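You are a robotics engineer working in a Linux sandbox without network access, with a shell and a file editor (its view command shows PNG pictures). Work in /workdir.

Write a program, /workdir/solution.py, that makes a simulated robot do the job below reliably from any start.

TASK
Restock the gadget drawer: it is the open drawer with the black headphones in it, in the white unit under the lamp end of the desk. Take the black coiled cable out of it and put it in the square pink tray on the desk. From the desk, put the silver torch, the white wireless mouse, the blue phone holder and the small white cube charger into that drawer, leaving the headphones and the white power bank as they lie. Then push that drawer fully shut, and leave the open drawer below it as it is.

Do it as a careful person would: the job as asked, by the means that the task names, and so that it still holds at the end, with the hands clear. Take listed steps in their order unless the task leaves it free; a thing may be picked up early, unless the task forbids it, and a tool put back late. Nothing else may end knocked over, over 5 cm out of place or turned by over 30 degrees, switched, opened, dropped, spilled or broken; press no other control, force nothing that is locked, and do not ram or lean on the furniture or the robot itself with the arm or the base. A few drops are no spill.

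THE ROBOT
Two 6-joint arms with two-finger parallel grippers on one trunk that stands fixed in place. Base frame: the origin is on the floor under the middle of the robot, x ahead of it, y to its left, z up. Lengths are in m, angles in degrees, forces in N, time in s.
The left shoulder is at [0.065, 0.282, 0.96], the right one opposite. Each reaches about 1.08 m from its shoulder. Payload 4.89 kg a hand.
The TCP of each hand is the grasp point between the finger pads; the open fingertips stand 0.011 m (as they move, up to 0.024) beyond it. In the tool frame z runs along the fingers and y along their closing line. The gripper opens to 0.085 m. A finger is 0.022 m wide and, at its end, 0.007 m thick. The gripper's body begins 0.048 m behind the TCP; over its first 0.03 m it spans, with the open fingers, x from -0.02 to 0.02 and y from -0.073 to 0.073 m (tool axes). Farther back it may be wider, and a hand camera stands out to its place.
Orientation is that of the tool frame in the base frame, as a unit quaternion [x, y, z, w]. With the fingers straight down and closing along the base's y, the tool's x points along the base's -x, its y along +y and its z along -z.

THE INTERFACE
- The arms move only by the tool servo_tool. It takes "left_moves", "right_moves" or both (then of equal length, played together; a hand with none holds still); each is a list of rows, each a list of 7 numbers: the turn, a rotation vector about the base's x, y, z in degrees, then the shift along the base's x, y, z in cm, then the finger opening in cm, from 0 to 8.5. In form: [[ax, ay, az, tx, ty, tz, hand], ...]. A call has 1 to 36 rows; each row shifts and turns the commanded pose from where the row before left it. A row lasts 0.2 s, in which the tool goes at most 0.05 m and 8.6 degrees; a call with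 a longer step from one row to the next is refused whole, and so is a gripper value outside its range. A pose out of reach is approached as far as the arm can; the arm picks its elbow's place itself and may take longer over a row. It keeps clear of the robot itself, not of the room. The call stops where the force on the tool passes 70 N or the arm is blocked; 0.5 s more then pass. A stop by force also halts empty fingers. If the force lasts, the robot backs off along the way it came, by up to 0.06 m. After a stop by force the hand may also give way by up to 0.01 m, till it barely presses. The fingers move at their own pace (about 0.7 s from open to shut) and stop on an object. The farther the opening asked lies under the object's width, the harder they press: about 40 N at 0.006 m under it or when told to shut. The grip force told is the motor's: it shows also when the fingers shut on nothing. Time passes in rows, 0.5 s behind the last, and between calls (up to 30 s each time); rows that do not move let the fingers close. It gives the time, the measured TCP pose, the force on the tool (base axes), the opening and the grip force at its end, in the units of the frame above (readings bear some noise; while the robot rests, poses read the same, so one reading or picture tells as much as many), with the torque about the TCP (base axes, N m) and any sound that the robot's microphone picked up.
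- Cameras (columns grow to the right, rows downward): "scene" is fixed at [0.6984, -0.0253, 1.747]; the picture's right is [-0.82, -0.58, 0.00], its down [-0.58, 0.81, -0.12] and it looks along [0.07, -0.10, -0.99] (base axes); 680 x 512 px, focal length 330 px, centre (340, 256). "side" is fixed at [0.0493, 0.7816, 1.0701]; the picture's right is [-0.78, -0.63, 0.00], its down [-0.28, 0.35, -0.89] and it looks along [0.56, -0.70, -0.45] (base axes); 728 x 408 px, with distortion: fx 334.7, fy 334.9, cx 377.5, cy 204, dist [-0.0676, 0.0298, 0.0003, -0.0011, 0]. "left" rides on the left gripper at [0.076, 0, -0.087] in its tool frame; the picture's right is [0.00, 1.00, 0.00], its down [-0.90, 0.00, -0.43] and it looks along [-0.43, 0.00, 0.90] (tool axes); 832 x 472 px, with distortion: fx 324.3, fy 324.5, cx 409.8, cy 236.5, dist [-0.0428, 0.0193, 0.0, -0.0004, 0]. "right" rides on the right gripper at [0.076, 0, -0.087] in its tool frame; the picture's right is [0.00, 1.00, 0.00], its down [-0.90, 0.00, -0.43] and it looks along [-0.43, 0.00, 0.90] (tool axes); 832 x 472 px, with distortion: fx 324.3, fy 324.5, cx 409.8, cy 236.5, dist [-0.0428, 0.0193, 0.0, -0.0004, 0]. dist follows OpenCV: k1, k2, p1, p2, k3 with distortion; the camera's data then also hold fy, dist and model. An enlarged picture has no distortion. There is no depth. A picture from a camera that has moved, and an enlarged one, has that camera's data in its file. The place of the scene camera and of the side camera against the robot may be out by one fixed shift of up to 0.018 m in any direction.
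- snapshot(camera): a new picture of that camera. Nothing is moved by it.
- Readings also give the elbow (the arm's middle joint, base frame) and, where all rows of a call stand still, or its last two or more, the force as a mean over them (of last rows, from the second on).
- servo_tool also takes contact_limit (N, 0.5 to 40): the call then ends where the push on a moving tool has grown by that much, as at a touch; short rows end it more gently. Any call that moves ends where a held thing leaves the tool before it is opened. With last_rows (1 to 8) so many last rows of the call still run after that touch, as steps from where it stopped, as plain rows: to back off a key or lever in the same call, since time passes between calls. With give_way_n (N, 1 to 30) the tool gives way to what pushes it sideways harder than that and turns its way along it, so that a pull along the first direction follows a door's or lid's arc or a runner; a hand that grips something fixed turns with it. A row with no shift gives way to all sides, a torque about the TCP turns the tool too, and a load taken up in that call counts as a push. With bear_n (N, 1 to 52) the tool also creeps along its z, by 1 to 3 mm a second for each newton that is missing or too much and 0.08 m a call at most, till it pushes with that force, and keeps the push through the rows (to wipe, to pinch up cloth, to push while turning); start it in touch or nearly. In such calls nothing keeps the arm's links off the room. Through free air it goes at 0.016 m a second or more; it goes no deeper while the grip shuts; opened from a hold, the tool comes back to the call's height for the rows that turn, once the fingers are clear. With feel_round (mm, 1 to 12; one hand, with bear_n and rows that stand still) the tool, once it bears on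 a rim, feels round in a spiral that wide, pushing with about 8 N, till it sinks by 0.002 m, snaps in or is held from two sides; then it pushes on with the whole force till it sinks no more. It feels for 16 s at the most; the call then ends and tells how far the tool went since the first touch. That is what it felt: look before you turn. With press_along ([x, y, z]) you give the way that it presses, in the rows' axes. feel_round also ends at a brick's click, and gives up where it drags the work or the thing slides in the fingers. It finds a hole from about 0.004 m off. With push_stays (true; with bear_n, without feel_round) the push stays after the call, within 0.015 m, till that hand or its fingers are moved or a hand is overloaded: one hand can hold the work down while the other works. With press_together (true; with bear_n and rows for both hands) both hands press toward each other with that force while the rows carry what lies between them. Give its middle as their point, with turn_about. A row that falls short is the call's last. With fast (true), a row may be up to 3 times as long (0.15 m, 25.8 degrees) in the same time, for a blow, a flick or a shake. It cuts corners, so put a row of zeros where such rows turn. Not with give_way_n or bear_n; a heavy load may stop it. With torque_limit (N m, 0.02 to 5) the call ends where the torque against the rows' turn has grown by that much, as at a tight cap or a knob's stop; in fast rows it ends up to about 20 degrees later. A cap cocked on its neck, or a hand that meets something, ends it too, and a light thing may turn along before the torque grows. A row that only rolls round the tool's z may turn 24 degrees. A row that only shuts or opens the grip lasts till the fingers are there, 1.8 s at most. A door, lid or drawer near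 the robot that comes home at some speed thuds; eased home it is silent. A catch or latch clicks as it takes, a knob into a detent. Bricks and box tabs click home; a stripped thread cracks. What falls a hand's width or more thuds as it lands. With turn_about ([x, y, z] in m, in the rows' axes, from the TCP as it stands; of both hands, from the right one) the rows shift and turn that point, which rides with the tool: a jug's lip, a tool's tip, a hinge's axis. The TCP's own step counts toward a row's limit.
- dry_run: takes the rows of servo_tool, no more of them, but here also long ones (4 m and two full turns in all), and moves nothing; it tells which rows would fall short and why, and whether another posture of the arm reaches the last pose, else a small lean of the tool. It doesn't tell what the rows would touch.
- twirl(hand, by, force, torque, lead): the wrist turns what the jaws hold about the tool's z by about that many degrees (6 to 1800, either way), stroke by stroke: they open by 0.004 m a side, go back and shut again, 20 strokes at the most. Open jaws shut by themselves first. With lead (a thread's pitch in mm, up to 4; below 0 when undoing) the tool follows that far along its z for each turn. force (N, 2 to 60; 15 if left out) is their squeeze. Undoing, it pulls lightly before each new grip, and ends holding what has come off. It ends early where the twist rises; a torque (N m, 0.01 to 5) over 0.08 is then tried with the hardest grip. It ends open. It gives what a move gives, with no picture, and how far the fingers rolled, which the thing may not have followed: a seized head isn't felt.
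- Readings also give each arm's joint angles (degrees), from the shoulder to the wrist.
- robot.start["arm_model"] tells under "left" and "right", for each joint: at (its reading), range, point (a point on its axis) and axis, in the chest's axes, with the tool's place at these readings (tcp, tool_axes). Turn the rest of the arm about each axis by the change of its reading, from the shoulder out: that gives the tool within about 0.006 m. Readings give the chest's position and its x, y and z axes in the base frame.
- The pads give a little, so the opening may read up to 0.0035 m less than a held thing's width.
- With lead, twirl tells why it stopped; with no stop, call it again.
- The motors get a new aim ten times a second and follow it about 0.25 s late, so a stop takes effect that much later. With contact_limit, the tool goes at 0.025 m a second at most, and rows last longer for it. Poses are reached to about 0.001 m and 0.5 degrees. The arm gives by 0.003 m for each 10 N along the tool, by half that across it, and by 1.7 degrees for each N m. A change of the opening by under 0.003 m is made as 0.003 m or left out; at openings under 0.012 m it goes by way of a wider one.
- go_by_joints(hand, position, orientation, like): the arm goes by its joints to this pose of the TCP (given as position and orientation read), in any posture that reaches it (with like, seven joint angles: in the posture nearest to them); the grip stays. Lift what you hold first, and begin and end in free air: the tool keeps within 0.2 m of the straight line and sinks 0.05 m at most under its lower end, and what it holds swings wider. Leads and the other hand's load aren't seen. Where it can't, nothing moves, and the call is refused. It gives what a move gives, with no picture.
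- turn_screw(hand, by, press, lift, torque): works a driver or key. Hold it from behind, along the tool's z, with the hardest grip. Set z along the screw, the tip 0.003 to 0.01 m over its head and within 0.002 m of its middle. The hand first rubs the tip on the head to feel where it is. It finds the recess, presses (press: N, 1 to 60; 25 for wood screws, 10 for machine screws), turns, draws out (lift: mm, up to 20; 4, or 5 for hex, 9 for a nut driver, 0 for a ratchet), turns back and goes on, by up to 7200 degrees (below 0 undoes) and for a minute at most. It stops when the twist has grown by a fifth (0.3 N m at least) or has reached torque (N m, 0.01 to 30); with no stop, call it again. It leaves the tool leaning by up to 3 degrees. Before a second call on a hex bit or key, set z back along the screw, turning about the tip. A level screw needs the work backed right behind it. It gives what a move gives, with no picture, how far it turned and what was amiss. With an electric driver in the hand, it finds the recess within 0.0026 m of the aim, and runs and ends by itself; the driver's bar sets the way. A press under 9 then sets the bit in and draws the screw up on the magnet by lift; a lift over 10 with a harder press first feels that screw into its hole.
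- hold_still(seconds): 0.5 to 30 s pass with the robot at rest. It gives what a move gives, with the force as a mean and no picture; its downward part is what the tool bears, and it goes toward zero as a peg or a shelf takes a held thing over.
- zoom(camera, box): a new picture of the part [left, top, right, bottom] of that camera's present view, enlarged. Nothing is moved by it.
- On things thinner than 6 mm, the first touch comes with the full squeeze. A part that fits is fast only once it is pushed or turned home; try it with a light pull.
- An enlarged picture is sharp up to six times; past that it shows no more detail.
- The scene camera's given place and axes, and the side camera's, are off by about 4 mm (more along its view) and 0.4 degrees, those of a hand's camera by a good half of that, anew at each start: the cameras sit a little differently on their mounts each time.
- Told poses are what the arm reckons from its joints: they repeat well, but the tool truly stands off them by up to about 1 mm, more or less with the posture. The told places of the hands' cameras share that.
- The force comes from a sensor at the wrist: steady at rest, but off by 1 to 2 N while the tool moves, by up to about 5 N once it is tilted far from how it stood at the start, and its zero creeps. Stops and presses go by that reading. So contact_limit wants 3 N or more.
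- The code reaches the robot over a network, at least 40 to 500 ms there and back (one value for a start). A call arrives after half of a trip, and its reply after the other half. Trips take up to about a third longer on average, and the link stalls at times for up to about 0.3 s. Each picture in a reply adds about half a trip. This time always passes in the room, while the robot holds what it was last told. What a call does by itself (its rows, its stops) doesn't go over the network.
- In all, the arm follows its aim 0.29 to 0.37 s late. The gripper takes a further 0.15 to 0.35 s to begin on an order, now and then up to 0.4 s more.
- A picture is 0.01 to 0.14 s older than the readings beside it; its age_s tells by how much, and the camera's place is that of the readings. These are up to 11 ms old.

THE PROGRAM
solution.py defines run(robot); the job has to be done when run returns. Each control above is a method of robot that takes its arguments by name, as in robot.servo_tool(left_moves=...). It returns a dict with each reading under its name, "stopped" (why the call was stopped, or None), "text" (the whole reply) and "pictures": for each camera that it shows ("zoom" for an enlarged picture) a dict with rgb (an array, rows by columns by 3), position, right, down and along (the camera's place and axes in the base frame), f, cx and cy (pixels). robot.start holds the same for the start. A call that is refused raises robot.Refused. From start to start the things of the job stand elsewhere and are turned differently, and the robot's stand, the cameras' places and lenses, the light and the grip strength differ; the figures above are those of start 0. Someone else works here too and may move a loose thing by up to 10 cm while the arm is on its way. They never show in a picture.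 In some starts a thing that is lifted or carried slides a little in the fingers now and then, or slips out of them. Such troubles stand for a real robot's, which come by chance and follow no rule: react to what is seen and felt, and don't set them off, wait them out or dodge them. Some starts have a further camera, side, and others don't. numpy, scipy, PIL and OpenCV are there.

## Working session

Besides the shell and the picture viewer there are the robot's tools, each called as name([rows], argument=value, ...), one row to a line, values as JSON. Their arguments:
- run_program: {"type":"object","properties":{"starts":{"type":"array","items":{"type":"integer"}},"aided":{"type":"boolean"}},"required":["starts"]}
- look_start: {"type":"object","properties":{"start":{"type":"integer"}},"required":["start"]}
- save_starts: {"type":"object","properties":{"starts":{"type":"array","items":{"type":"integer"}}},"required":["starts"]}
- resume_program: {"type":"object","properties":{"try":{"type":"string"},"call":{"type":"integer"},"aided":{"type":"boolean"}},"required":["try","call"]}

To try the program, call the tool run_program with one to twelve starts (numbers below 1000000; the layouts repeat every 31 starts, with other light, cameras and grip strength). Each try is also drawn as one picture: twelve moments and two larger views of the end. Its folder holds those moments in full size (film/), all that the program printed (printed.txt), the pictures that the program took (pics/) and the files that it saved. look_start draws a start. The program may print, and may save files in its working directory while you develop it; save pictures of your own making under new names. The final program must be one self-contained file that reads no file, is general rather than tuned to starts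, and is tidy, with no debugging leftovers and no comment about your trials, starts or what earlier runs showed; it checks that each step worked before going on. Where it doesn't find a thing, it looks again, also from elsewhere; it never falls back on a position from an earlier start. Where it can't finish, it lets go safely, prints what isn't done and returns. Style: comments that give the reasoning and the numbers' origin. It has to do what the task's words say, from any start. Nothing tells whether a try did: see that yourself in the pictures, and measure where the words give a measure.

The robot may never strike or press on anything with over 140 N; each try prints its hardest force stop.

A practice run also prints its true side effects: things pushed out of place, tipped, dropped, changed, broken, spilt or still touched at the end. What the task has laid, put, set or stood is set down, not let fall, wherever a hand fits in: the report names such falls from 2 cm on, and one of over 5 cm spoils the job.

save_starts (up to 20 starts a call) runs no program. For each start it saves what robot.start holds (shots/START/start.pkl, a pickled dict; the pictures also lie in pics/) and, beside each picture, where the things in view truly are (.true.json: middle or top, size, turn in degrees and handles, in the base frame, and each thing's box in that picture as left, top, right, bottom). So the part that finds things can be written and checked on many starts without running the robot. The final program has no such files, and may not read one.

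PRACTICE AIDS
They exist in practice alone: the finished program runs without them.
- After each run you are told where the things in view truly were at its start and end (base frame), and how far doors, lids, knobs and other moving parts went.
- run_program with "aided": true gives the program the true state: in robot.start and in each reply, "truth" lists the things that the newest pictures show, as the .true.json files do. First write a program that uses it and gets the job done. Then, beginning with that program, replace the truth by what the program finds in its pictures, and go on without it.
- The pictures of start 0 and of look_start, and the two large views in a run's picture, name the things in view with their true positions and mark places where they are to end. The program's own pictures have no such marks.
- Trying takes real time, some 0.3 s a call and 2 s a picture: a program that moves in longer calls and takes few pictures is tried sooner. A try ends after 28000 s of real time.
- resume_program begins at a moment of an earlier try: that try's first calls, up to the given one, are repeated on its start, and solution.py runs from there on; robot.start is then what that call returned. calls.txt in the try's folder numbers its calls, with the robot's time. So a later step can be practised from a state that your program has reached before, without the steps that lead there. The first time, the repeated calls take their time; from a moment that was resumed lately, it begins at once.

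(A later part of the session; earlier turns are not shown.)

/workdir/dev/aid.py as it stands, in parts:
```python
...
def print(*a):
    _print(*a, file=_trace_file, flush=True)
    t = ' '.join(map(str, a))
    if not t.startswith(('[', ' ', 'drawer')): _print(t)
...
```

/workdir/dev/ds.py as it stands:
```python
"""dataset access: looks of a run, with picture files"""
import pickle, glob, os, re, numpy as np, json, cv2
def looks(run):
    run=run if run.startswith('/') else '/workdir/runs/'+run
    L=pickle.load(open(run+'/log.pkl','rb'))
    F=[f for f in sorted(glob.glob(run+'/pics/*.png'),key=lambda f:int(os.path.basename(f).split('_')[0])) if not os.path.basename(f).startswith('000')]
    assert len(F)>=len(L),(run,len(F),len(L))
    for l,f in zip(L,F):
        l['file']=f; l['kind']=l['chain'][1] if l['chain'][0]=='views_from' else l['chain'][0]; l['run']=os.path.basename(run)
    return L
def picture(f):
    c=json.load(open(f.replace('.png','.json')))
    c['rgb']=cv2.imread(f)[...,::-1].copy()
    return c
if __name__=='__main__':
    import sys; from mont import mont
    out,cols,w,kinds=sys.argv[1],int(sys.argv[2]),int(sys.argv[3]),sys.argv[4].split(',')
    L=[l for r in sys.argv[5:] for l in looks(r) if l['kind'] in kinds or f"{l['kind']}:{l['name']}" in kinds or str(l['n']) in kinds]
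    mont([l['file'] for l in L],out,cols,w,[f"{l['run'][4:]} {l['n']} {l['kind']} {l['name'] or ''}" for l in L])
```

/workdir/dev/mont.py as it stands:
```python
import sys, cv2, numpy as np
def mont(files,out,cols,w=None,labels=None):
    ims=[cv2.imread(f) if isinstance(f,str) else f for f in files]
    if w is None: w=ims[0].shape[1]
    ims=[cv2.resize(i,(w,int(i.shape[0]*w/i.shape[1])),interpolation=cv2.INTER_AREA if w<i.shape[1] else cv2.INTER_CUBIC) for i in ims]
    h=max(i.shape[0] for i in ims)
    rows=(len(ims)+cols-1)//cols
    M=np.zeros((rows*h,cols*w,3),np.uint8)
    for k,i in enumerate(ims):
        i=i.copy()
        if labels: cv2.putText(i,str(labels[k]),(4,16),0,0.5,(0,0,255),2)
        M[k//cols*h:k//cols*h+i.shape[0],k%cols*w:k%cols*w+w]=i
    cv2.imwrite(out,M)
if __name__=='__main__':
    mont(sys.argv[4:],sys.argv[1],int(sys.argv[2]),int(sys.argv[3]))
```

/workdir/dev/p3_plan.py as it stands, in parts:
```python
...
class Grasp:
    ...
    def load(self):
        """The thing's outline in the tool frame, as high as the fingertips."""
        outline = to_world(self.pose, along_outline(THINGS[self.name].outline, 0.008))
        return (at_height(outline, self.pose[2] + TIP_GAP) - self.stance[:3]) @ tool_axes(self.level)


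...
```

```bash
cd /workdir && cat dev/p3_plan.py
```

```text
# ----------------------------------------------------------------------------------------------
# Planning: how to take a thing, where to lay it, and the way between
# ----------------------------------------------------------------------------------------------
HOVER = 0.12                  # from here the hand's camera sees all of the thing under it
TIP_GAP = 0.0025              # left under the fingertips: just over the error of heights and poses
LEAST_ROOM = 0.002            # one cell of the height map
CLUTTER_HEIGHT = 0.022        # taken for pens, notes and whatever else lies on the desk
RELEASE = 0.012               # the fingers open by this much to let go


class Room:
    """What the pictures have shown so far."""

    def __init__(self):
        self.drawer = None    # the drawer's frame
        self.desk = None      # the same axes, at the desk's edge
        self.poses = {}
        self.set_down = set()     # things that a hand set down where they lie
        self.clutter = np.zeros(HeightMap.SHAPE, bool)            # all other things on the desk

    def floor_at(self, pose):
        if pose[2] < DESK_Z:
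            return DRAWER_Z
        in_tray = TRAY in self.poses and (abs(to_local(self.poses[TRAY], pose)) < TRAY_HALF).all()
        return DESK_Z + TRAY_FLOOR * in_tray

    def heights(self, without=None, clutter=True):
        world = HeightMap()
        if clutter:
            world.add_mask(self.clutter, DESK_Z + CLUTTER_HEIGHT)
        world.add(self.desk, rectangle(0, 1, -2, 2), DESK_Z)
        world.add(self.drawer, rectangle(0, FRONT_THICK, -FRONT_HALF, FRONT_HALF), FRONT_Z)
        for side in (-1, 1):
            world.add(self.drawer, rectangle(0, 1, side * INNER_HALF, side * OUTER_HALF), WALL_Z)
        for name, pose in self.poses.items():
            thing = THINGS[name]
            if name == TRAY and without != TRAY:
                inner = thing.outline - np.sign(thing.outline) * TRAY_WALL
                world.add(pose, np.vstack([thing.outline, thing.outline[:1], inner, inner[:1]]),
                          pose[2] + thing.height)
            elif name != without:
                world.add(pose, thing.outline, pose[2] + thing.height)
        return world

    def is_home(self, name):
        """Whether the thing was last seen lying wholly on the floor of its place."""
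        pose = self.poses.get(name)
        if pose is None:
            return False
        outline = to_world(pose, THINGS[name].outline)
        if name == CABLE:
            inside = abs(to_local(self.poses[TRAY], outline)) < TRAY_HALF
            return inside.all() and pose[2] < DESK_Z + 2 * TRAY_FLOOR
        x, y = to_local(self.drawer, outline).T
        return pose[2] < DRAWER_Z + 0.005 and x.min() > 0 and abs(y).max() < OUTER_HALF


def tightness(room):
    """Cost of little clearance: none from 12 mm on, well over what the cameras may be out by."""
    return np.where(room < LEAST_ROOM, np.inf, (np.maximum(0, 0.012 - room) / 0.004) ** 2)


@dataclass
class Grasp:
    name: str
    pose: np.ndarray          # of the thing when the hand has this stance
    stance: np.ndarray
    width: float
    opening: float
    cost: float

    @property
    def level(self):
        """The stance without its roll: the pads stand the thing square between them."""
        return self.stance * [1, 1, 1, 1, 1, 0]

    def stances_for(self, poses):
        """The stances that bring the held thing to these poses."""
        poses = np.asarray(poses, float)
        stances = np.tile(self.level, poses.shape[:-1] + (1,))
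        stances[..., :2] = to_world(poses, to_local(self.pose, self.stance))
        stances[..., 2:4] += poses[..., 2:4] - self.pose[2:4]
        return stances

    def pose_at(self, stance):
        """Where the held thing is when the hand has another stance."""
        pose = self.pose + (stance - self.stance)[..., :4]
        pose[..., :2] = stance[..., :2] - turned(to_local(self.pose, self.stance), pose[..., 3])
        return pose

    @property
    def load(self):
        """The thing's outline in the tool frame, as high as the fingertips."""
        outline = to_world(self.pose, along_outline(THINGS[self.name].outline, 0.008))
        return (at_height(outline, self.pose[2] + TIP_GAP) - self.stance[:3]) @ tool_axes(self.level)


def grasps(arm, name, pose, world, each=3):
    """The best few ways to take the thing by each hold and from each side, cheapest first."""
    thing, found = THINGS[name], []
    rolls = np.arange(-thing.most_roll, thing.most_roll + 1, 7)
    for hold, flip in itertools.product(thing.holds, (0, 180)):
        angles = grid([pose[3] + hold.turn + flip], np.arange(-35, 36, 7), rolls)
        point = np.r_[to_world(pose, hold.point[:2]), pose[2] + hold.point[2]]
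        aims = np.c_[np.tile(point, (len(angles), 1)), angles]
        up = tool_axes(aims)[:, 2]
        options = []
        for spare in (0.024, 0.017, 0.011):
            opening = min(hold.width + spare, 0.085)
            tips = np.vstack([hand_balls(opening), hand_balls(hold.width)])[:, :3]
            lowest = hold.point[2] + (up @ tips.T).min(1)
            stances = backed(aims, (lowest - TIP_GAP) / up[:, 2])
            way_in = [backed(stances, by) for by in (0, 0.015, 0.03, HOVER)]
            cost, room = arm.room(world, np.stack(way_in + [raised(stances, 0.04)]), opening)
            room[0] = np.minimum(room[0], 2 * arm.room(world, stances, hold.width)[1])
            cost = (cost.max(0) + tightness(room.min(0)) + tightness(spare / 2) + hold.cost
                    + (angles[:, 1] / 25) ** 2 + (3 * angles[:, 2] / max(thing.most_roll, 1)) ** 2)
            options.append((cost, stances, np.full(len(cost), opening)))
        cost, stances, opening = map(np.concatenate, zip(*options))
        pitches = set()
        for k in np.argsort(cost)[:np.isfinite(cost).sum()]:
            # Other pitches matter later, in reaching the place where the thing is laid.
            if all(abs(stances[k, 4] - pitch) > 10 for pitch in pitches) and len(pitches) < each:
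                pitches.add(stances[k, 4])
                found.append(Grasp(name, pose, stances[k], hold.width, opening[k], cost[k]))
    return sorted(found, key=lambda grasp: grasp.cost)


def free_poses(name, frame, local, world, cost, most=1200):
    """Of poses given in a frame, those where the thing has room, with their costs."""
    poses = np.c_[to_world(frame, local[:, :2]), np.full(len(local), frame[2]),
                  local[:, 2] + frame[3]]
    outline = along_outline(THINGS[name].outline, 0.008)
    points, z = np.vstack([outline, outline[::3] / 2]), frame[2] + TRAY_FLOOR / 2
    room = in_parts(lambda some: world.clearance(at_height(to_world(some[:, None], points), z)).min(1), poses)
    cost = cost + tightness(room) - 20 * np.minimum(room, 0.025)
    best = np.argsort(cost)[:min(most, np.isfinite(cost).sum())]
    return poses[best], cost[best]


def home_poses(name, room, world):
    if name == CABLE:
        steps = np.arange(-0.02, 0.0201, 0.002)
        local = grid(steps, steps, np.arange(0, 360, 6.0))
        tray = room.poses[TRAY] + [0, 0, TRAY_FLOOR, 0]
        return free_poses(name, tray, local, world, 0.0)
    # Lying along the drawer's travel, the torch cannot roll when the drawer is pushed.
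    local = grid(np.arange(0.04, 0.32, 0.006), np.arange(-0.12, 0.121, 0.006), [0, 90, 180, 270])
    cost = (np.linalg.norm(local[:, :2] - THINGS[name].slot, axis=1) / 0.04
            + (local[:, 2] % 180 > 0) * {TORCH: 5.0, MOUSE: 1.0}.get(name, 0.0))
    return free_poses(name, room.drawer, local, world, cost)


def relay_poses(name, room, world, giver, taker):
    """Free places on the desk where one arm can lay the thing and the other can take it."""
    local = grid(np.arange(0.03, 0.26, 0.01), np.arange(-0.55, 0.1, 0.01), np.arange(0, 360, 20.0))
    outline = turned(THINGS[name].outline, local[:, 2:])
    local = local[local[:, 0] + outline[..., 0].min(1) > 0.012]          # all of it on the desk
    places = to_world(room.desk, local[:, :2])
    reach = np.max([np.linalg.norm(places - arm.shoulder[:2], axis=1) for arm in (giver, taker)], 0)
    cost = np.maximum(0, reach - 0.85) / 0.04 + np.maximum(0, 0.08 - local[:, 0]) / 0.03
    poses, cost = free_poses(name, room.desk, local, world, cost, 600)
    hold = THINGS[name].holds[0]
    points = at_height(to_world(poses, hold.point[:2]), DESK_Z + tip_reach(hold.width) + TIP_GAP)
    taking = np.full(len(poses), np.inf)
    for flip, pitch in itertools.product((0, 180), (-28, -14, 0, 14, 28)):
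        stances = np.c_[points, poses[:, 3] + hold.turn + flip, np.tile([pitch, 0], (len(poses), 1))]
        posture, space = taker.room(world, stances, min(hold.width + 0.024, 0.085))
        taking = np.minimum(taking, posture + tightness(space) + (pitch / 25) ** 2)
    best = np.argsort(cost + taking)[:np.isfinite(taking).sum()]
    return poses[best], (cost + taking)[best]


def placings(arm, grasp, targets, world):
    """Cost of laying the held thing at each of the target poses."""
    poses, cost = targets
    stances = grasp.stances_for(poses)
    posture, room = arm.room(world, np.stack([stances, raised(stances, 0.07)]),
                             grasp.width + RELEASE)
    return cost + posture.max(0) + tightness(room.min(0))


def routes(arm, room, start, goal, levels):
    """Ways from one stance to another, the lowest first: up, across and down.

    The hand leaves and enters the drawer in a shaft far enough out for the wrist to pass the
    desk's edge, and crosses the edge over the drawer, so a load is never over the floor.
    """
    start, goal = arm.unwound(start), arm.unwound(goal)
    over_walls = FRONT_Z + 0.09

    def at(stance, z, xy=None):
        return np.r_[stance[:2] if xy is None else xy, z, stance[3:]]

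    low = [stance[2] < DESK_Z for stance in (start, goal)]
    if all(low):
        yield [start, goal]
        for z in (DRAWER_Z + 0.09, DRAWER_Z + 0.13, DRAWER_Z + 0.17, over_walls):
            yield [start, at(start, max(start[2], z)), at(goal, max(goal[2], z)), goal]
    for level, out in itertools.product(levels, (None, 0.21, 0.16, 0.12)[:1 + 3 * any(low)]):
        legs = []
        for stance, is_low in zip((start, goal), low):
            if is_low:
                shaft = stance[:2] if out is None else to_world(room.desk, [-out, 0.03])
                z = max(stance[2], over_walls)
                legs.append([stance, at(stance, z), at(stance, z, shaft), at(stance, level, shaft)])
            else:
                rise = max(0.0, level - stance[2])
                legs.append([stance, backed(stance, rise / -tool_axes(stance)[2, 2])])
        a, b = legs[0][-1], legs[1][-1]
        middle = (a + b) / 2
        x, y = to_local(room.desk, middle)
        passes = [(max(x, 0.1), y), (x, y), (min(x, 0.06), y), (x + 0.06, y)]
        if any(low):
            y = to_local(room.desk, b if low[0] else a)[1]
            passes = [(x, np.clip(y, -side, side))
                      for x, side in [(0.06, 0.06), (0.1, 0.06), (0.03, 0.08), (0.0, 0.09)]]
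        # Upright, a hand can turn where a leaning one lacks the reach.
        for leaning, place in itertools.product((1, 0), passes):
            via = np.r_[to_world(room.desk, place), middle[2:4], middle[4:] * leaning]
            yield legs[0] + [via] + legs[1][::-1]


def sampled(path, spacing):
    stances = [path[0]]
    for a, b in zip(path, path[1:]):
        count = 1 + int((np.linalg.norm(b[:3] - a[:3]) + np.abs(b - a)[3:].sum() / 400) / spacing)
        stances += list(np.linspace(a, b, count + 1)[1:])
    return np.array(stances[1:])


def is_clear(arm, world, path, opening, load=None):
    """Whether all of a path is in reach, with 15 mm round the hand once it is on its way."""
    stances = sampled(path, 0.015)
    cost, room = arm.room(world, stances, opening, load, headroom=0.015)
    # Straight over its ends the way is as free as the ends are, and those are checked apart.
    at_ends = np.any([(np.linalg.norm(stances[:, :2] - end[:2], axis=1) < 0.02)
                      & (abs(stances[:, 3:] - end[3:]).sum(1) < 6) & (stances[:, 2] < end[2] + 0.15)
                      for end in (path[0], path[-1])], 0)
    return np.isfinite(cost).all() and (at_ends | (room > 0.015)).all()


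def hazard(room, world, path, load):
    """Cost of a way for a load that may slip: its height, and how far it is over things or floor."""
    stances = sampled(path, 0.015)
    stances = stances[stances[:, 2] > DESK_Z]
    if not len(stances):
        return 0.0
    points = stances[:, None, :3] + load @ np.swapaxes(tool_axes(stances), -1, -2)
    over_things = (world.clearance(at_height(points[..., :2], DESK_Z + 0.005)) < 0.008).any(1)
    x, y = to_local(room.desk, stances).T
    over_floor = (x < 0.03) & (abs(y) > 0.11)
    return 0.1 * over_things.sum() + 0.4 * over_floor.sum() + 30 * (stances[:, 2].max() - DESK_Z)


def route(arm, room, world, start, goal, held=None, accept=lambda path: True):
    """The first clear way. A load is carried low, and where it can be over the bare desk."""
    opening, load = (held.width, held.load) if held else (arm.opening, None)
    paths = routes(arm, room, start, goal, (0.79, 0.815, 0.85, 0.92, 1.02)[0 if held else 2:])
    if held:
        paths = sorted(paths, key=lambda path: hazard(room, world, path, load))
    return next((path for path in paths
                 if is_clear(arm, world, path, opening, load) and accept(path)), None)


def transfers(arm, name, pose, targets, world):
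    """(cost, grasp, target) for moving a thing with one arm, cheapest first."""
    found = []
    for grasp in grasps(arm, name, pose, world):
        # A hand that has come to look keeps its stance unless another is clearly better.
        turn = abs(arm.unwound(grasp.stance) - arm.stance)[3:].sum()
        cost = grasp.cost + min(turn / 30, 1.5)
        if not len(targets[0]) or found and cost + targets[1][0] > min(found)[0] + 3:
            continue
        costs = cost + placings(arm, grasp, targets, world)
        if np.isfinite(costs.min()):
            found.append((costs.min(), len(found), grasp, targets[0][costs.argmin()]))
    return [(cost, grasp, target) for cost, _, grasp, target in sorted(found)]


def lifted(arm, grasp, world):
    """The stance just after the pick: up, and a little away from whatever the thing lay against."""
    shifts = np.vstack([[0, 0], circle(0, 0, 0.006, 8)])
    stances = raised(grasp.stance, 0.006) + np.c_[shifts, np.zeros((len(shifts), 4))]
    cost, room = arm.room(world, stances, grasp.width, grasp.load)
    return stances[np.argmin(cost - 1000 * np.minimum(room, 0.006))]
```

```bash
cd /workdir && cat dev/p4_job.py; cat dev/aid.py dev/build.py
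```

```text
# ----------------------------------------------------------------------------------------------
# The job
# ----------------------------------------------------------------------------------------------
TOUCH = 4.0                   # N: over the 1 to 2 N that the wrist sensor is off by in motion
ATTEMPTS = 10                 # for each thing; a relay, a slip or a moved thing each use up one
LOOK_Z = 1.02                 # the fingertips then pass over the bottle, the tallest thing


class Job:
    def __init__(self, robot):
        self.link = Link(robot)
        self.left, self.right = self.arms = Arm("left", self.link), Arm("right", self.link)
        self.room = Room()
        self.eyes = Eyes(self.link, self.room)
        self.failed_grasps = []
        self.drawer_shut = False

    # Moving ---------------------------------------------------------------------------------
    def travel(self, arm, goal, held=None):
        path = route(arm, self.room, self.room.heights(), arm.stance, goal, held, arm.can_follow)
        if path is None:
            raise Stuck(f"the {arm.name} hand has no clear way")
        self.move(arm, path[1:], held, 0.028 if held else 0.045)

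    def move(self, arm, path, held=None, step=0.045):
        done = arm.follow(path, step)
        self.check_grip(arm, held)
        if not done:
            raise Stuck(f"the {arm.name} hand was stopped on its way")

    def check_grip(self, arm, held):
        if held and not arm.grips():
            raise Stuck(f"the {THINGS[held.name].title} slipped out of the fingers")

    def park(self, arm):
        goal = np.array([0.45, 1.3 * arm.shoulder[1], 1.0, 0, 0, 0])
        if np.linalg.norm(arm.stance[:3] - goal[:3]) > 0.01:
            self.travel(arm, goal)

    def make_room_for(self, arm):
        self.park(self.right if arm is self.left else self.left)

    # Looking --------------------------------------------------------------------------------
    def views_from(self, arm, stances):
        """Pictures from those of the stances that the hand can get to."""
        self.make_room_for(arm)
        arm.opening = 0.085
        views = []
        for stance in stances:
            try:
                self.travel(arm, stance)
            except Stuck:
                continue
            views.append(self.eyes.look(arm))
        return views

    def find_furniture(self):
        """From high over where the robot faces, so no knowledge of the room is needed."""
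        views = []
        for x, y, pitch in [(0.60, 0.25, -22), (0.68, 0.25, 0), (0.62, 0.10, -10), (0.62, 0.40, -10)]:
            self.move(self.left, [np.array([x, y, LOOK_Z, 0, pitch, 0])])
            views.append(self.eyes.look(self.left))
            if len(views) > 1 and self.eyes.find_furniture(views):
                return
        raise Stuck("the desk and its open drawer were not found")

    def over_desk(self, x, y, pitch):
        return np.r_[to_world(self.room.desk, [x, y]), LOOK_Z, self.room.desk[3], pitch, 0]

    def over_drawer(self, x, y, z, pitch):
        return np.r_[to_world(self.room.drawer, [x, y]), z, self.room.drawer[3], pitch, 0]

    def survey_desk(self, names, turn=0):
        """Both cameras see the whole desk, at a slant: from straight above, it glares."""
        ahead, pitch = [(0.05, 15), (0.12, 5), (-0.02, 25)][turn]
        views = []
        for arm, places in ((self.left, (0.05, -0.17, -0.38)), (self.right, (-0.3, -0.55, -0.77))):
            views += self.views_from(arm, [self.over_desk(ahead, y, pitch) for y in places])
        if views:
            self.eyes.survey_desk(views, names)

    def survey_drawer(self, names, turn=0):
        side = (0, 0.06, -0.06)[turn]
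        views = self.views_from(self.left, [self.over_drawer(0.24, side, 0.72, -22),
                                            self.over_drawer(0.22, side, 0.55, -15)])
        if views:
            self.eyes.survey_drawer(views, names)

    def search(self, name, near=None):
        """Looks for a thing first where it was last known to be, then everywhere, thrice over."""
        surveys = [self.survey_desk, self.survey_drawer]
        if near is not None and to_local(self.room.desk, near)[0] < 0:
            surveys.reverse()
        for turn in range(3):
            if name in self.room.poses:
                return
            for survey in surveys:
                survey({name}, turn)
                if name in self.room.poses and self.eyes.ratings[name] > LOOKS[name].least + SURE:
                    return
            self.eyes.misses.append(name)
        if name not in self.room.poses:
            raise Lost(f"the {THINGS[name].title} was not found")

    # Taking and laying ----------------------------------------------------------------------
    def targets(self, arm, name, world):
        """Only the left arm reaches into the drawer; the right one lays things where it can."""
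        if arm is self.left:
            return home_poses(name, self.room, world)
        return relay_poses(name, self.room, world, self.right, self.left)

    def plan(self, name, clutter=True):
        world, pose = self.room.heights(name, clutter), self.room.poses[name]
        options = []
        # A relay is one more chance to drop the thing, and a second relay seldom gains anything.
        for arm, extra in ((self.left, 0.0), (self.right, 5.0 + 15 * (name in self.room.set_down))):
            if not options or options[0][0] > extra:
                options += [(cost + extra + 4 * self.failures_like(grasp), arm, grasp, target)
                            for cost, grasp, target
                            in transfers(arm, name, pose, self.targets(arm, name, world), world)]
                options.sort(key=lambda option: option[0])
        for _, arm, grasp, target in options:
            if route(arm, self.room, world, raised(grasp.stance, 0.05),
                     raised(grasp.stances_for(target), 0.055), grasp):
                return arm, grasp
        if clutter:
            # Most clutter is flatter than it is taken to be, and the fingers come down by touch.
            return self.plan(name, clutter=False)
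        raise Stuck(f"neither arm can take the {THINGS[name].title} where it lies")

    def failures_like(self, grasp):
        return sum(np.linalg.norm(stance[:3] - grasp.stance[:3]) < 0.012
                   and abs(wrap(stance - grasp.stance)[3:]).sum() < 20
                   for stance in self.failed_grasps)

    def approach(self, name):
        """Brings a hand just over the thing, planning anew as long as it is seen elsewhere."""
        arm, grasp = self.plan(name)
        for _ in range(5):
            self.failed_grasps.append(grasp.stance)
            self.make_room_for(arm)
            arm.opening = 0.085
            self.travel(arm, backed(grasp.stance, HOVER))
            self.look_again(arm, name)
            self.failed_grasps.pop()
            came, (arm, grasp) = arm, self.plan(name)
            change = abs(arm.unwound(backed(grasp.stance, HOVER)) - came.stance)
            if arm is came and change[:3].max() < 0.04 and change[3:].max() < 20:
                # A last look from just over it shows whether it has been moved meanwhile.
                arm.opening = grasp.opening
                self.move(arm, [backed(grasp.stance, THINGS[name].height + 0.02)], step=0.03)
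                if self.eyes.still_there(name, self.eyes.look(arm)):
                    return arm, grasp
                self.move(arm, [backed(grasp.stance, HOVER)])
        raise Stuck(f"the {THINGS[name].title} is not seen twice in one place")

    def look_again(self, arm, name):
        self.eyes.update(name, self.eyes.look(arm))
        if name not in self.room.poses:
            raise Stuck(f"the {THINGS[name].title} is not where it was")

    def take(self, name):
        arm, grasp = self.approach(name)
        self.failed_grasps.append(grasp.stance)
        arm.follow([grasp.stance], 0.004, contact_limit=TOUCH)
        if np.linalg.norm(arm.stance[:3] - grasp.stance[:3]) > 0.005:
            raise Stuck(f"the fingers met something on their way to the {THINGS[name].title}")
        arm.set_opening(grasp.width - 0.013)
        if not -0.006 < arm.reading("gripper_width") - grasp.width < 0.005:
            self.eyes.forget(name, mistaken=not arm.grips())
            raise Stuck(f"the fingers did not close on the {THINGS[name].title} as they should")
        self.failed_grasps.pop()
        grasp.stance = arm.stance
        self.eyes.forget(name)
        clear = lifted(arm, grasp, self.room.heights())
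        self.move(arm, [clear, raised(clear, 0.024)], grasp, step=0.015)
        return arm, grasp

    def lay(self, arm, held):
        """Sets the held thing down by touch; where it meets something too high, tries beside."""
        blocked, heights, looked = [], [], False
        for _ in range(8):
            world = self.room.heights()
            poses, cost = self.targets(arm, held.name, world)
            for pose in blocked:
                apart = np.linalg.norm(poses[:, :2] - pose[:2], axis=1)
                cost = cost + 6 * (apart < (0.005 if held.name == CABLE else 0.025))
            turn = abs(wrap(held.stances_for(poses)[:, 3] - arm.stance[3]))
            cost = placings(arm, held, (poses, cost + looked * np.minimum(turn / 30, 1.5)), world)
            if not np.isfinite(cost).any():
                break
            target = poses[cost.argmin()]
            stance = held.stances_for(target)
            above = raised(stance, 0.055)
            change = abs(arm.unwound(above) - arm.stance)
            if not looked or change[:3].max() > 0.04 or change[3:].max() > 20:
                self.travel(arm, above, held)
                self.eyes.update_held(held, arm.stance, self.eyes.look(arm))
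                looked = True
                continue
            self.move(arm, [above, raised(stance, 0.04)], held, step=0.02)
            arm.follow([raised(stance, -0.006)], 0.004, contact_limit=TOUCH)
            self.check_grip(arm, held)
            # A thing may have slid down in the fingers. By less than any obstacle is high, it has;
            # and by more, if it touches equally early in another place.
            early = arm.stance[2] - stance[2]
            if early < 0.013 or early < 0.022 and any(abs(early - other) < 0.002 for other in heights):
                self.release(arm, held, target)
                return
            blocked.append(target)
            heights.append(early)
            looked = False
        raise Stuck(f"no free place was found for the {THINGS[held.name].title}")

    def release(self, arm, held, target):
        stance = arm.stance
        arm.set_opening(arm.reading("gripper_width") + RELEASE)
        self.room.poses[held.name] = target
        self.room.set_down.add(held.name)
        self.move(arm, [raised(stance, 0.05)], step=0.015)
        self.move(arm, [backed(raised(stance, 0.05), HOVER - 0.04)])
        self.eyes.confirm(held.name, self.eyes.look(arm))

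    def let_go(self):
        """Leaves both hands empty and clear; what one still holds is set down under it."""
        for arm in self.arms:
            start = arm.stance
            if arm.grips():
                over_desk = to_local(self.room.desk, start)[0] > 0
                floor = (DESK_Z if over_desk else DRAWER_Z) + 0.02
                arm.follow([raised(start, floor - start[2])], 0.005, contact_limit=TOUCH)
            if arm.opening < 0.085:
                arm.set_opening(max(arm.opening, arm.reading("gripper_width")) + RELEASE)
                height = arm.stance[2] - (DESK_Z if start[2] > DESK_Z else DRAWER_Z)
                arm.follow([raised(arm.stance, max(0.0, 0.11 - height))], 0.02)

    def bring(self, name):
        """Sets a thing down in its place. One that has merely fallen there is taken up again."""
        near, troubles = None, []
        for _ in range(ATTEMPTS):
            arm = None
            try:
                for needed in (name, TRAY)[:1 + (name == CABLE)]:
                    self.search(needed, near)
                if self.room.is_home(name) and name in self.room.set_down:
                    return
                near = self.room.poses[name]
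                arm, held = self.take(name)
                self.lay(arm, held)
            except Stuck as trouble:
                print(f"Trouble: {trouble}")
                troubles.append(str(trouble))
                near = near if arm is None else arm.stance
                self.let_go()
                if isinstance(trouble, Lost) or troubles.count(str(trouble)) > 3:
                    return
                self.eyes.forget(name)

    # Shutting the drawer --------------------------------------------------------------------
    def shut_drawer(self):
        arm, drawer = self.left, self.room.drawer
        shut = to_local(drawer, self.room.desk)[0] + OVERHANG        # where its face ends up

        def at(x, z, pitch, y=0.0):
            return np.r_[to_world(drawer, [x, y]), z, drawer[3], pitch, 0]

        # The wrist has to stay off the robot's own plate, so the hand comes down leaning back.
        self.make_room_for(arm)
        arm.opening = 0.0
        world = self.room.heights()
        self.travel(arm, at(min(0.15, shut - 0.17), 0.53, -15))
        for gap, y, pitch in itertools.product((0.05, 0.04, 0.03), (0, -0.13, -0.19), (-15, -30, -40)):
            path = [arm.stance, at(0.08, 0.49, pitch, y), at(-gap, 0.47, pitch, y),
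                    at(-gap, 0.41, pitch, y), at(-gap - 0.005, 0.385, pitch / 2, y),
                    at(-gap, 0.385, 0)]
            if arm.room(world, sampled(path, 0.004), 0.0)[1].min() > 0.006 and arm.can_follow(path):
                self.move(arm, path[1:], step=0.03)
                break
        else:
            raise Stuck("the hand cannot get in front of the drawer")
        # The side of the fingers pushes until the wrist nears the desk, then their tips do.
        side, tips = 0.011, 0.025
        self.move(arm, [at(0.0, 0.385, 0)], step=0.004)
        self.move(arm, [at(shut - 0.15 - side, 0.385, 0)], step=0.01)
        self.move(arm, [at(shut - 0.20, 0.385, 0), at(shut - 0.20, 0.36, 45)], step=0.02)
        self.move(arm, [at(shut - 0.165, 0.36, 45)], step=0.005)
        # Eased home, and pressed harder only if it is felt or seen to stop short of the unit's face.
        for push in (15, 30, 40):
            self.move(arm, [at(shut - tips - 0.03, 0.36, 45)], step=0.01)
            arm.follow([at(shut - tips + 0.02, 0.36, 45)], 0.0012, contact_limit=push)
            felt = shut - tips - to_local(drawer, arm.stance)[0]
            self.move(arm, [at(shut - 0.16, 0.40, 45), at(shut - 0.19, 0.56, 0)], step=0.03)
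            self.drawer_shut = max(felt, self.eyes.drawer_gap(self.eyes.look(arm))) < 0.008
            if self.drawer_shut:
                return
            self.move(arm, [at(shut - 0.16, 0.40, 45)], step=0.03)

    # All of it ------------------------------------------------------------------------------
    def work(self):
        self.find_furniture()
        for turn in range(2):
            for survey, names in ((self.survey_desk, {TRAY, MUG, BOTTLE, *GADGETS}),
                                  (self.survey_drawer, {CABLE, HEADPHONES, POWER_BANK})):
                if names - set(self.room.poses):
                    survey(names - set(self.room.poses), turn)
        for name in (CABLE, *GADGETS):
            self.bring(name)
        # A thing that was in the way may be gone by now, and one laid down may have been moved.
        if self.room.is_home(CABLE):
            y = to_local(self.room.desk, self.room.poses[TRAY])[1]
            for view in self.views_from(self.left, [self.over_desk(0.05, y, 15)]):
                self.eyes.confirm(CABLE, view)
        for name in (CABLE, *GADGETS):
            self.bring(name)
        if all(self.room.is_home(name) for name in (CABLE, *GADGETS)):
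            self.shut_drawer()

    def undone(self):
        places = {name: "pink tray" if name == CABLE else "drawer" for name in (CABLE, *GADGETS)}
        return ([f"the {THINGS[name].title} is not in the {place}"
                 for name, place in places.items() if not self.room.is_home(name)]
                + ["the drawer is not shut"] * (not self.drawer_shut))


def run(robot):
    job = Job(robot)
    try:
        job.work()
        for arm in job.arms:
            job.park(arm)
    except (Stuck, robot.Refused) as trouble:
        print(f"Giving up: {trouble}")
        if job.room.desk is not None:
            job.let_go()
    undone = job.undone()
    print("Not done: " + "; ".join(undone) if undone else "The drawer is restocked and shut.")


# ============================ dev only: logging and truth ============================
import pickle as _pk, sys as _sys
_print = print; _trace_file = open('trace.txt', 'w'); _servo_file = open('servo.txt', 'w')
def print(*a):
    _print(*a, file=_trace_file, flush=True)
    t = ' '.join(map(str, a))
    if not t.startswith(('[', ' ', 'drawer')): _print(t)
np.set_printoptions(suppress=True, linewidth=200, precision=4)
_N = {CABLE:'coiled cable',TORCH:'torch',MOUSE:'white wireless mouse',HOLDER:'blue phone holder',CHARGER:'small white charger',TRAY:'pink tray',MUG:'mug',BOTTLE:'water bottle',HEADPHONES:'headphones',POWER_BANK:'power bank'}
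def _things(reply):
    t = reply.get('truth')
    if t is None: return {}
    t = t['things'] if isinstance(t, dict) else t
    return {x['name']: x for x in t if 'centre' in x}
def _pose(T, name):
    t = T.get(_N[name])
    if t is None: return None
    yaw = t['yaw'] + {TRAY: 90, POWER_BANK: 90, HEADPHONES: 90}.get(name, 0)
    z = t['foot_top_z'][0]
    for s in (DRAWER_Z, DESK_Z, DESK_Z + TRAY_FLOOR):
        if abs(z - s) < 0.0021: z = s
    return np.array([*t['centre'][:2], z, yaw], float)

class _Robot:
    """counts calls, keeps the last snapshot's truth"""
    def __init__(s, robot):
        s._r, s.start, s.Refused, s.n, s.last = robot, robot.start, robot.Refused, 0, None
    def __getattr__(s, k):
        f = getattr(s._r, k)
        def call(**a):
            s.n += 1
            r = f(**a); s.last = r
            if k == 'servo_tool':
                h = 'left' if 'left_moves' in a else 'right'
                _print(s.n, r['clock'], h, r[h+'_position'], 'F', r[h+'_force'], 'w', r[h+'_gripper_width'], r[h+'_gripper_force'], 'ask', round(a[h+'_moves'][-1][6], 1), 'rows', len(a[h+'_moves']), (r['stopped'] or '')[:70], file=_servo_file, flush=True)
            if k == 'servo_tool' and (r['stopped'] and 'as much as was asked' not in r['stopped'] or 'heard' in r['text'] or 'out of reach' in r['text']):
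                h = 'left' if 'left_moves' in a else 'right'
                print(f'   [{s.n}] t={r["clock"]} {h} at', r[h+'_position'], 'F', r[h+'_force'], 'w', r[h+'_gripper_width'], '|', str(r['stopped'])[:95], [l for l in r['text'].split('\n') if 'heard' in l or 'out of reach' in l])
            if k == 'dry_run' and 'fall short' in r['text']: print(f'   [{s.n}] dry:', r['text'][:200].replace('\n', ' '))
            return r
        return call

_LOG = []
_look0 = Eyes.look
def _look(self, arm):
    view = _look0(self, arm); held = _sys._getframe(1).f_locals.get('held') if _sys._getframe(1).f_code.co_name == 'lay' else None
    rb = self.link.robot
    view.T = _things(rb.last)
    f = _sys._getframe(1); chain = []
    while f and len(chain) < 3:
        chain.append(f.f_code.co_name); f = f.f_back
    names = [v for v in (_sys._getframe(1).f_locals.get('name'), getattr(_sys._getframe(1).f_locals.get('held'), 'name', None)) if v]
    _LOG.append(dict(n=rb.n, arm=arm.name, chain=chain, name=names[0] if names else None, truth=view.T, stance=arm.stance, width=arm.reading('gripper_width'),
        held=None if held is None else dict(name=held.name, pose=held.pose.copy(), stance=held.stance.copy(), width=held.width),
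        state={k: v for k, v in self.link.state.items() if k not in ('pictures', 'truth', 'text', 'arm_model')},
        poses={k: v.copy() for k, v in self.room.poses.items()}, drawer=self.room.drawer, desk=self.room.desk))
    return view
Eyes.look = _look

def _trace(cls, name, show=lambda r: ''):
    f = getattr(cls, name)
    def g(self, *a, **k):
        r = f(self, *a, **k)
        print(f'[{self.link.robot.n}] t={self.link.state["clock"]} {name}', *[x for x in a if isinstance(x, str)], show(r))
        return r
    setattr(cls, name, g)
_g = lambda r: f'{r[0].name} stance {r[1].stance[:3].round(3)} {r[1].stance[3:].round()} open {r[1].opening:.3f} w {r[1].width} cost {r[1].cost:.1f} gripw {r[0].reading("gripper_width")}'
_trace(Job, 'take', _g); _trace(Job, 'shut_drawer')


_note0 = Eyes.note
def _note(self, name, pose, rating, margin=0.0):
    ok = _note0(self, name, pose, rating, margin)
    T = {}
    for l in _LOG[-6:]: T.update(l['truth'])
    p = _pose(T, name)
    print('      note', _sys._getframe(1).f_code.co_name, name, None if pose is None else pose.round(3), f'{rating:.2f}', 'ok' if ok else 'REJECTED',
          *([] if p is None or pose is None else ['err', np.r_[(pose - p)[:3] * 1000, wrap(pose[3] - p[3], LOOKS[name].period)].round(1)]))
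    return ok
Eyes.note = _note
_trace(Eyes, 'still_there', str); _trace(Eyes, 'drawer_gap', str); _trace(Eyes, 'find_furniture', str)
_rel0 = Job.release
def _rel(self, arm, held, target):
    print('      release', held.name, target.round(3), 'early', round(arm.stance[2] - held.stances_for(target)[2], 4))
    return _rel0(self, arm, held, target)
Job.release = _rel

_run0 = run
def run(robot):
    try:
        _run0(_Robot(robot))
    finally:
        _pk.dump(_LOG, open('log.pkl', 'wb'))
import sys
mode=sys.argv[1]
s=''.join(open(f'/workdir/dev/{p}.py').read() for p in ('p1_core','p2a','p2b','p2c','p3_plan','p4_job'))
if mode!='final': s+=f'\n_AID={mode=="aid"}\n'+open('/workdir/dev/aid.py').read()
compile(s,'solution.py','exec')
open(sys.argv[2] if sys.argv[2:] else '/workdir/solution.py','w').write(s)
print(mode,len(s.split('\n')),'lines')
```

```bash
cd /workdir && export OMP_NUM_THREADS=1; cat runs/018_start44/servo.txt; cat dev/vt.py dev/ed.py; cat > dev/t13.py <<'E'
import pickle, numpy as np, sys
sys.path.insert(0,'/workdir/dev')
L=pickle.load(open('/workdir/runs/018_start44/log.pkl','rb'))
for l in L: print(l['n'], l['arm'], l['chain'], l['stance'].round(3), l['drawer'], l['desk'])
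E
python3 dev/t13.py
```

```text
1 2.0 left [0.5997, 0.2497, 1.02] F [0.4, -0.1, -1.0] w 0.0852 0.1 ask 8.5 rows 6 
3 4.3 left [0.6798, 0.2502, 1.0199] F [0.0, 0.5, -0.6] w 0.0852 0.1 ask 8.5 rows 5 
6 11.9 right [0.4498, -0.5452, 0.9998] F [-0.2, 0.6, 0.4] w 0.0852 0.0 ask 8.5 rows 24 
8 14.7 left [0.8363, 0.3466, 1.0199] F [-0.2, 0.1, 0.5] w 0.0852 0.1 ask 8.5 rows 9 
11 17.8 left [0.8365, 0.1268, 1.0203] F [-0.4, 0.1, -0.3] w 0.0852 0.0 ask 8.5 rows 8 
14 20.8 left [0.8367, -0.0838, 1.0194] F [-1.2, 0.5, 0.6] w 0.0852 0.1 ask 8.5 rows 8 
import sys,time,glob,os; sys.path.insert(0,'/workdir/dev')
import numpy; numpy.set_printoptions(suppress=True,linewidth=200,precision=4)
for f in ('p1_core','p2a','p2b','p2c','p3_plan'): exec(open(f'/workdir/dev/{f}.py').read())
import ds
from mont import mont
import pickle
_C=pickle.load(open('/tmp/cams.pkl','rb')) if os.path.exists('/tmp/cams.pkl') else {}
def view(l):
    k=(l['run'],l['arm']); p=ds.picture(l['file']); c=Camera(p)
    if k not in _C:
        for m in [m for m in ds.looks(l['run']) if m['arm']==l['arm']][:3]: c.calibrate(ds.picture(m['file']))
        _C[k]=c.shift; pickle.dump(_C,open('/tmp/cams.pkl','wb'))
    c.shift=_C[k]
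    return View(c,p,l['width'])
def u8(a): return (np.clip(a,0,1)*255).astype(np.uint8)
def tile(ims,cols,out):
    h=max(i.shape[0] for i in ims); w=max(i.shape[1] for i in ims)
    o=np.zeros((-(-len(ims)//cols)*h,cols*w,3),np.uint8)
    for k,i in enumerate(ims):
        if i.ndim==2: i=np.dstack([i]*3)
        o[k//cols*h:k//cols*h+i.shape[0],k%cols*w:k%cols*w+i.shape[1]]=i
    cv2.imwrite(out,o[...,::-1])
def edgepic(e):
    hsv=np.dstack([(np.angle(e)%(2*np.pi))/(2*np.pi)*179,np.full(e.shape,255),np.clip(abs(e),0,1)*255]).astype(np.uint8)
    return cv2.cvtColor(hsv,cv2.COLOR_HSV2RGB)
exec(open('/workdir/dev/aid.py').read().split("class _Robot")[0].split("np.set_printoptions")[1].split('\n',1)[1])
RUNS=[os.path.basename(r) for r in sorted(glob.glob('/workdir/runs/0*')) if os.path.exists(r+'/log.pkl') and 9<=int(os.path.basename(r)[:3])<=int(os.environ.get("LAST",12))]
def size(name): return np.linalg.norm(THINGS[name].outline,axis=1).max()
def sheet_at(v,p,r=.17):
    z=DESK_Z if p[2]>.6 else DRAWER_Z; sh=Sheet(v,z,p[:2]-r,p[:2]+r)
    x,y=np.meshgrid(*(np.arange(a,b,.001) for a,b in zip(p[:2]-r,p[:2]+r))); sh.rgb=cv2.remap(v.rgb.astype(np.float32),v.project(np.stack([x,y,np.full_like(x,z)],-1)),None,cv2.INTER_LINEAR); return sh
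def draw(sh,parts,pose,im=None,k=3,col=(255,0,0)):
    if im is None: im=cv2.resize(u8(sh.rgb*.75),None,fx=k,fy=k,interpolation=cv2.INTER_CUBIC)
    class Spy:
        altitude=sh.altitude; soft=False
        def read(s,name,places,soft=False):
            if name=='seen':
                for q in ((places+sh.nadir-sh.corner)/sh.pixel).ravel(): cv2.circle(im,(int((q.real+.5)*k),int((q.imag+.5)*k)),1,col,-1)
            return sh.read(name,places)
    p=np.array(pose,np.float32)[None]
    for part in parts: part.rate(Spy(),as_complex(p)[:,None]-sh.nadir,np.exp(1j*np.radians(p[:,3:])),p[:,2:3]-np.float32(sh.z))
    return im
import os; os.chdir('/workdir/dev')
def sub(p,a,b):
    s=open(p).read(); assert s.count(a)==1,(p,a,s.count(a)); open(p,'w').write(s.replace(a,b))
def between(p,a,b,new):
    s=open(p).read(); i=s.index(a); j=s.index(b,i) if b else len(s); open(p,'w').write(s[:i]+new+s[j:])
2 left ['find_furniture', 'work', 'run'] [  0.6     0.25    1.02   -0.05  -22.148   0.341] None None
4 left ['find_furniture', 'work', 'run'] [ 0.68   0.25   1.02  -0.114  0.115 -0.229] None None
9 left ['views_from', 'survey_desk', 'work'] [ 0.836  0.347  1.02   0.149 15.06  -0.251] [0.388      0.2955     0.287      0.11459156] [0.7859992  0.296296   0.734      0.11459156]
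12 left ['views_from', 'survey_desk', 'work'] [ 0.836  0.127  1.02   0.251 15.06  -0.149] [0.388      0.2955     0.287      0.11459156] [0.7859992  0.296296   0.734      0.11459156]
15 left ['views_from', 'survey_desk', 'work'] [ 0.837 -0.084  1.019  0.189 14.932  0.322] [0.388      0.2955     0.287      0.11459156] [0.7859992  0.296296   0.734      0.11459156]
```

View /workdir/runs/018_start44/film.png

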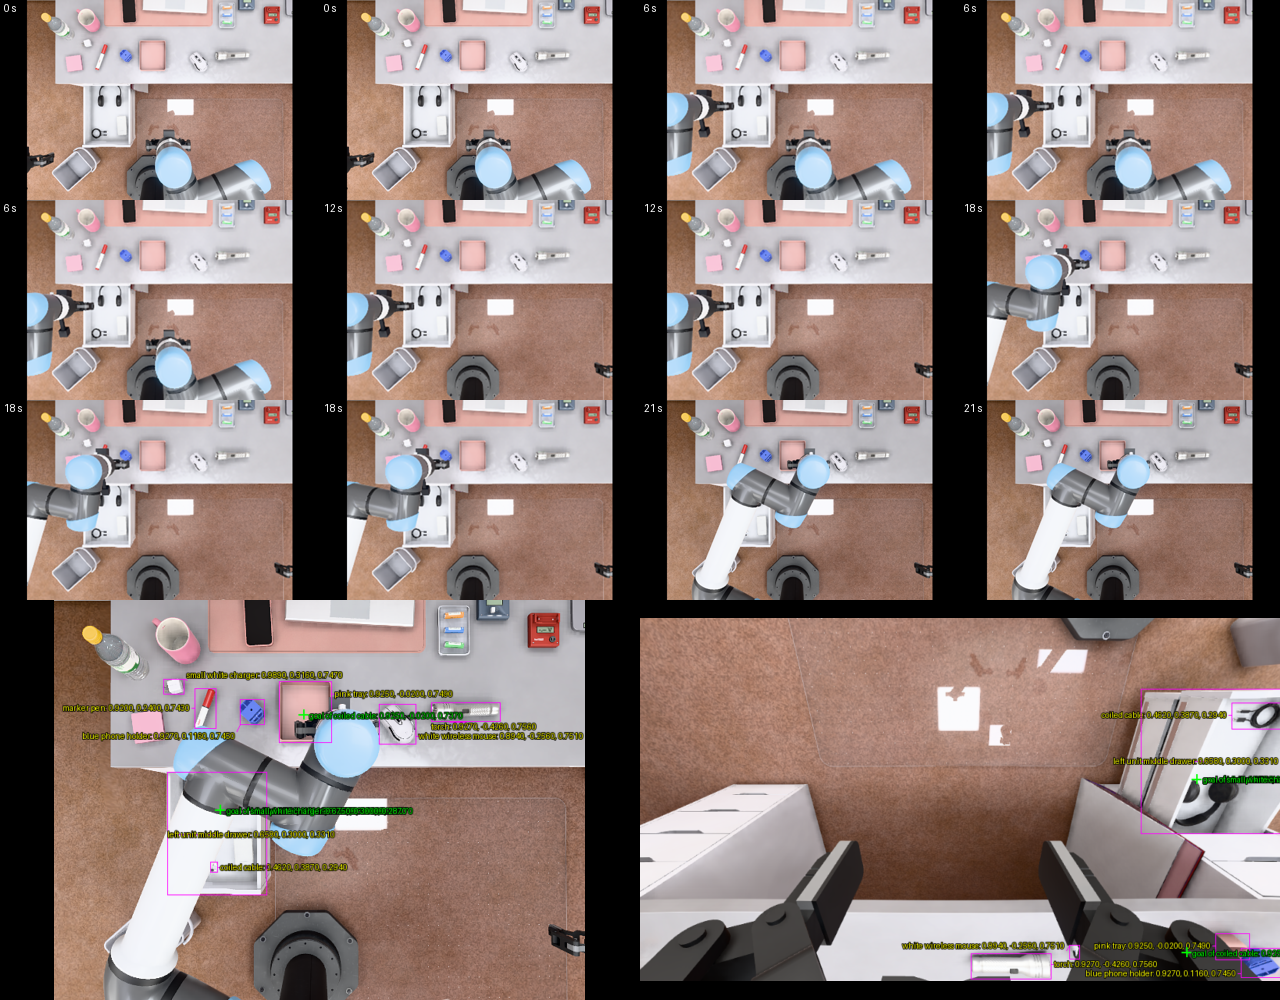

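```bash
cd /workdir && export OMP_NUM_THREADS=1; cat dev/t_plan.py; ls shots | head -50; sed -n 1,60p dev/ds.py
```

```text
import sys,time; sys.path.insert(0,'/workdir/dev')
import pickle, numpy; numpy.set_printoptions(suppress=True,linewidth=200)
for f in ('p1_core','p2a','p2b','p2c','p3_plan','p4_job'): exec(open(f'/workdir/dev/{f}.py').read())
from u import truth, off
N={CABLE:'coiled cable',TORCH:'torch',MOUSE:'white wireless mouse',HOLDER:'blue phone holder',CHARGER:'small white charger',TRAY:'pink tray',MUG:'mug',BOTTLE:'water bottle'}
def make(s,o=None):
    class R: start=pickle.load(open(f'/workdir/shots/{s}/start.pkl','rb'))
    job=Job(R); room=job.room
    T=truth(s); o0=off(s); o=o0 if o is None else o; o4=np.r_[o,0]
    room.drawer=np.array([.34,.25,DRAWER_Z,0])+o4; room.desk=np.array([.74,.25,DESK_Z,0])+o4
    for k,n in N.items():
        t=T.get(n) or {'centre':np.array(truth(0)[n]['centre'])+o0,'yaw':-90}
        room.poses[k]=np.array([*(t['centre']+o-o0)[:2],DRAWER_Z if k==CABLE else DESK_Z,t['yaw']+(90 if k==TRAY else 0)])
    room.poses[HEADPHONES]=np.array([.70,.25,DRAWER_Z,0])+o4; room.poses[POWER_BANK]=np.array([.47,.17,DRAWER_Z,3])+o4
    w=HeightMap()
    w.add(np.array([.87,.19,0,-20])+o4,rectangle(-.07,.07,-.012,.012),DESK_Z+.03)
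    w.add(np.array([.84,.33,0,8])+o4,rectangle(-.04,.04,-.04,.04),DESK_Z+.03)
    w.add(np.array([1.085,-.45,0,0])+o4,rectangle(-.04,.04,-.06,.06),DESK_Z+.03)
    w.add(np.array([1.02,0,0,0])+o4,rectangle(0,.4,-.35,.2),DESK_Z+.004)
    room.clutter=w.height>DESK_Z+.01
    return job
def play(job,tag):
    room=job.room
    for name in (CABLE,)+GADGETS:
        for hop in range(3):
            try: arm,g=job.plan(name)
            except Stuck as e: print(tag,'FAIL',e,room.poses[name].round(3)); room.poses.pop(name); break
            p0=room.poses.pop(name); world=room.heights(); tg=job.targets(arm,name,world); c=placings(arm,g,tg,world); t=tg[0][c.argmin()]
            r=route(arm,room,world,raised(g.stance,.05),raised(g.stances_for(t),.055),g)
            print(tag,'%-8s%s cost %.1f grasp %.1f'%(name,arm.name[0],g.cost+c.min(),g.cost),g.stance[3:].round(),'open %.3f w %.3f'%(g.opening,g.width),'->',(t-np.r_[room.drawer[:2]-[.34,.25],0,0]).round(3),'NOROUTE' if r is None else 'top %.2f'%max(p[2] for p in r))
            room.poses[name]=t; room.set_down.add(name)
            if arm.name=='left': break
if __name__=='__main__':
  for s in (map(int,sys.argv[1:]) if sys.argv[1:] else range(31)): play(make(s),s)
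  import resource; print('peak MB',resource.getrusage(0).ru_maxrss//1024,'cpu',time.process_time())
0
1
10
11
12
13
14
15
16
17
18
19
2
20
21
22
23
24
25
26
27
28
29
3
30
4
5
6
7
8
9
"""dataset access: looks of a run, with picture files"""
import pickle, glob, os, re, numpy as np, json, cv2
def looks(run):
    run=run if run.startswith('/') else '/workdir/runs/'+run
    L=pickle.load(open(run+'/log.pkl','rb'))
    F=[f for f in sorted(glob.glob(run+'/pics/*.png'),key=lambda f:int(os.path.basename(f).split('_')[0])) if not os.path.basename(f).startswith('000')]
    assert len(F)>=len(L),(run,len(F),len(L))
    for l,f in zip(L,F):
        l['file']=f; l['kind']=l['chain'][1] if l['chain'][0]=='views_from' else l['chain'][0]; l['run']=os.path.basename(run)
    return L
def picture(f):
    c=json.load(open(f.replace('.png','.json')))
    c['rgb']=cv2.imread(f)[...,::-1].copy()
    return c
if __name__=='__main__':
    import sys; from mont import mont
    out,cols,w,kinds=sys.argv[1],int(sys.argv[2]),int(sys.argv[3]),sys.argv[4].split(',')
    L=[l for r in sys.argv[5:] for l in looks(r) if l['kind'] in kinds or f"{l['kind']}:{l['name']}" in kinds or str(l['n']) in kinds]
    mont([l['file'] for l in L],out,cols,w,[f"{l['run'][4:]} {l['n']} {l['kind']} {l['name'] or ''}" for l in L])
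```

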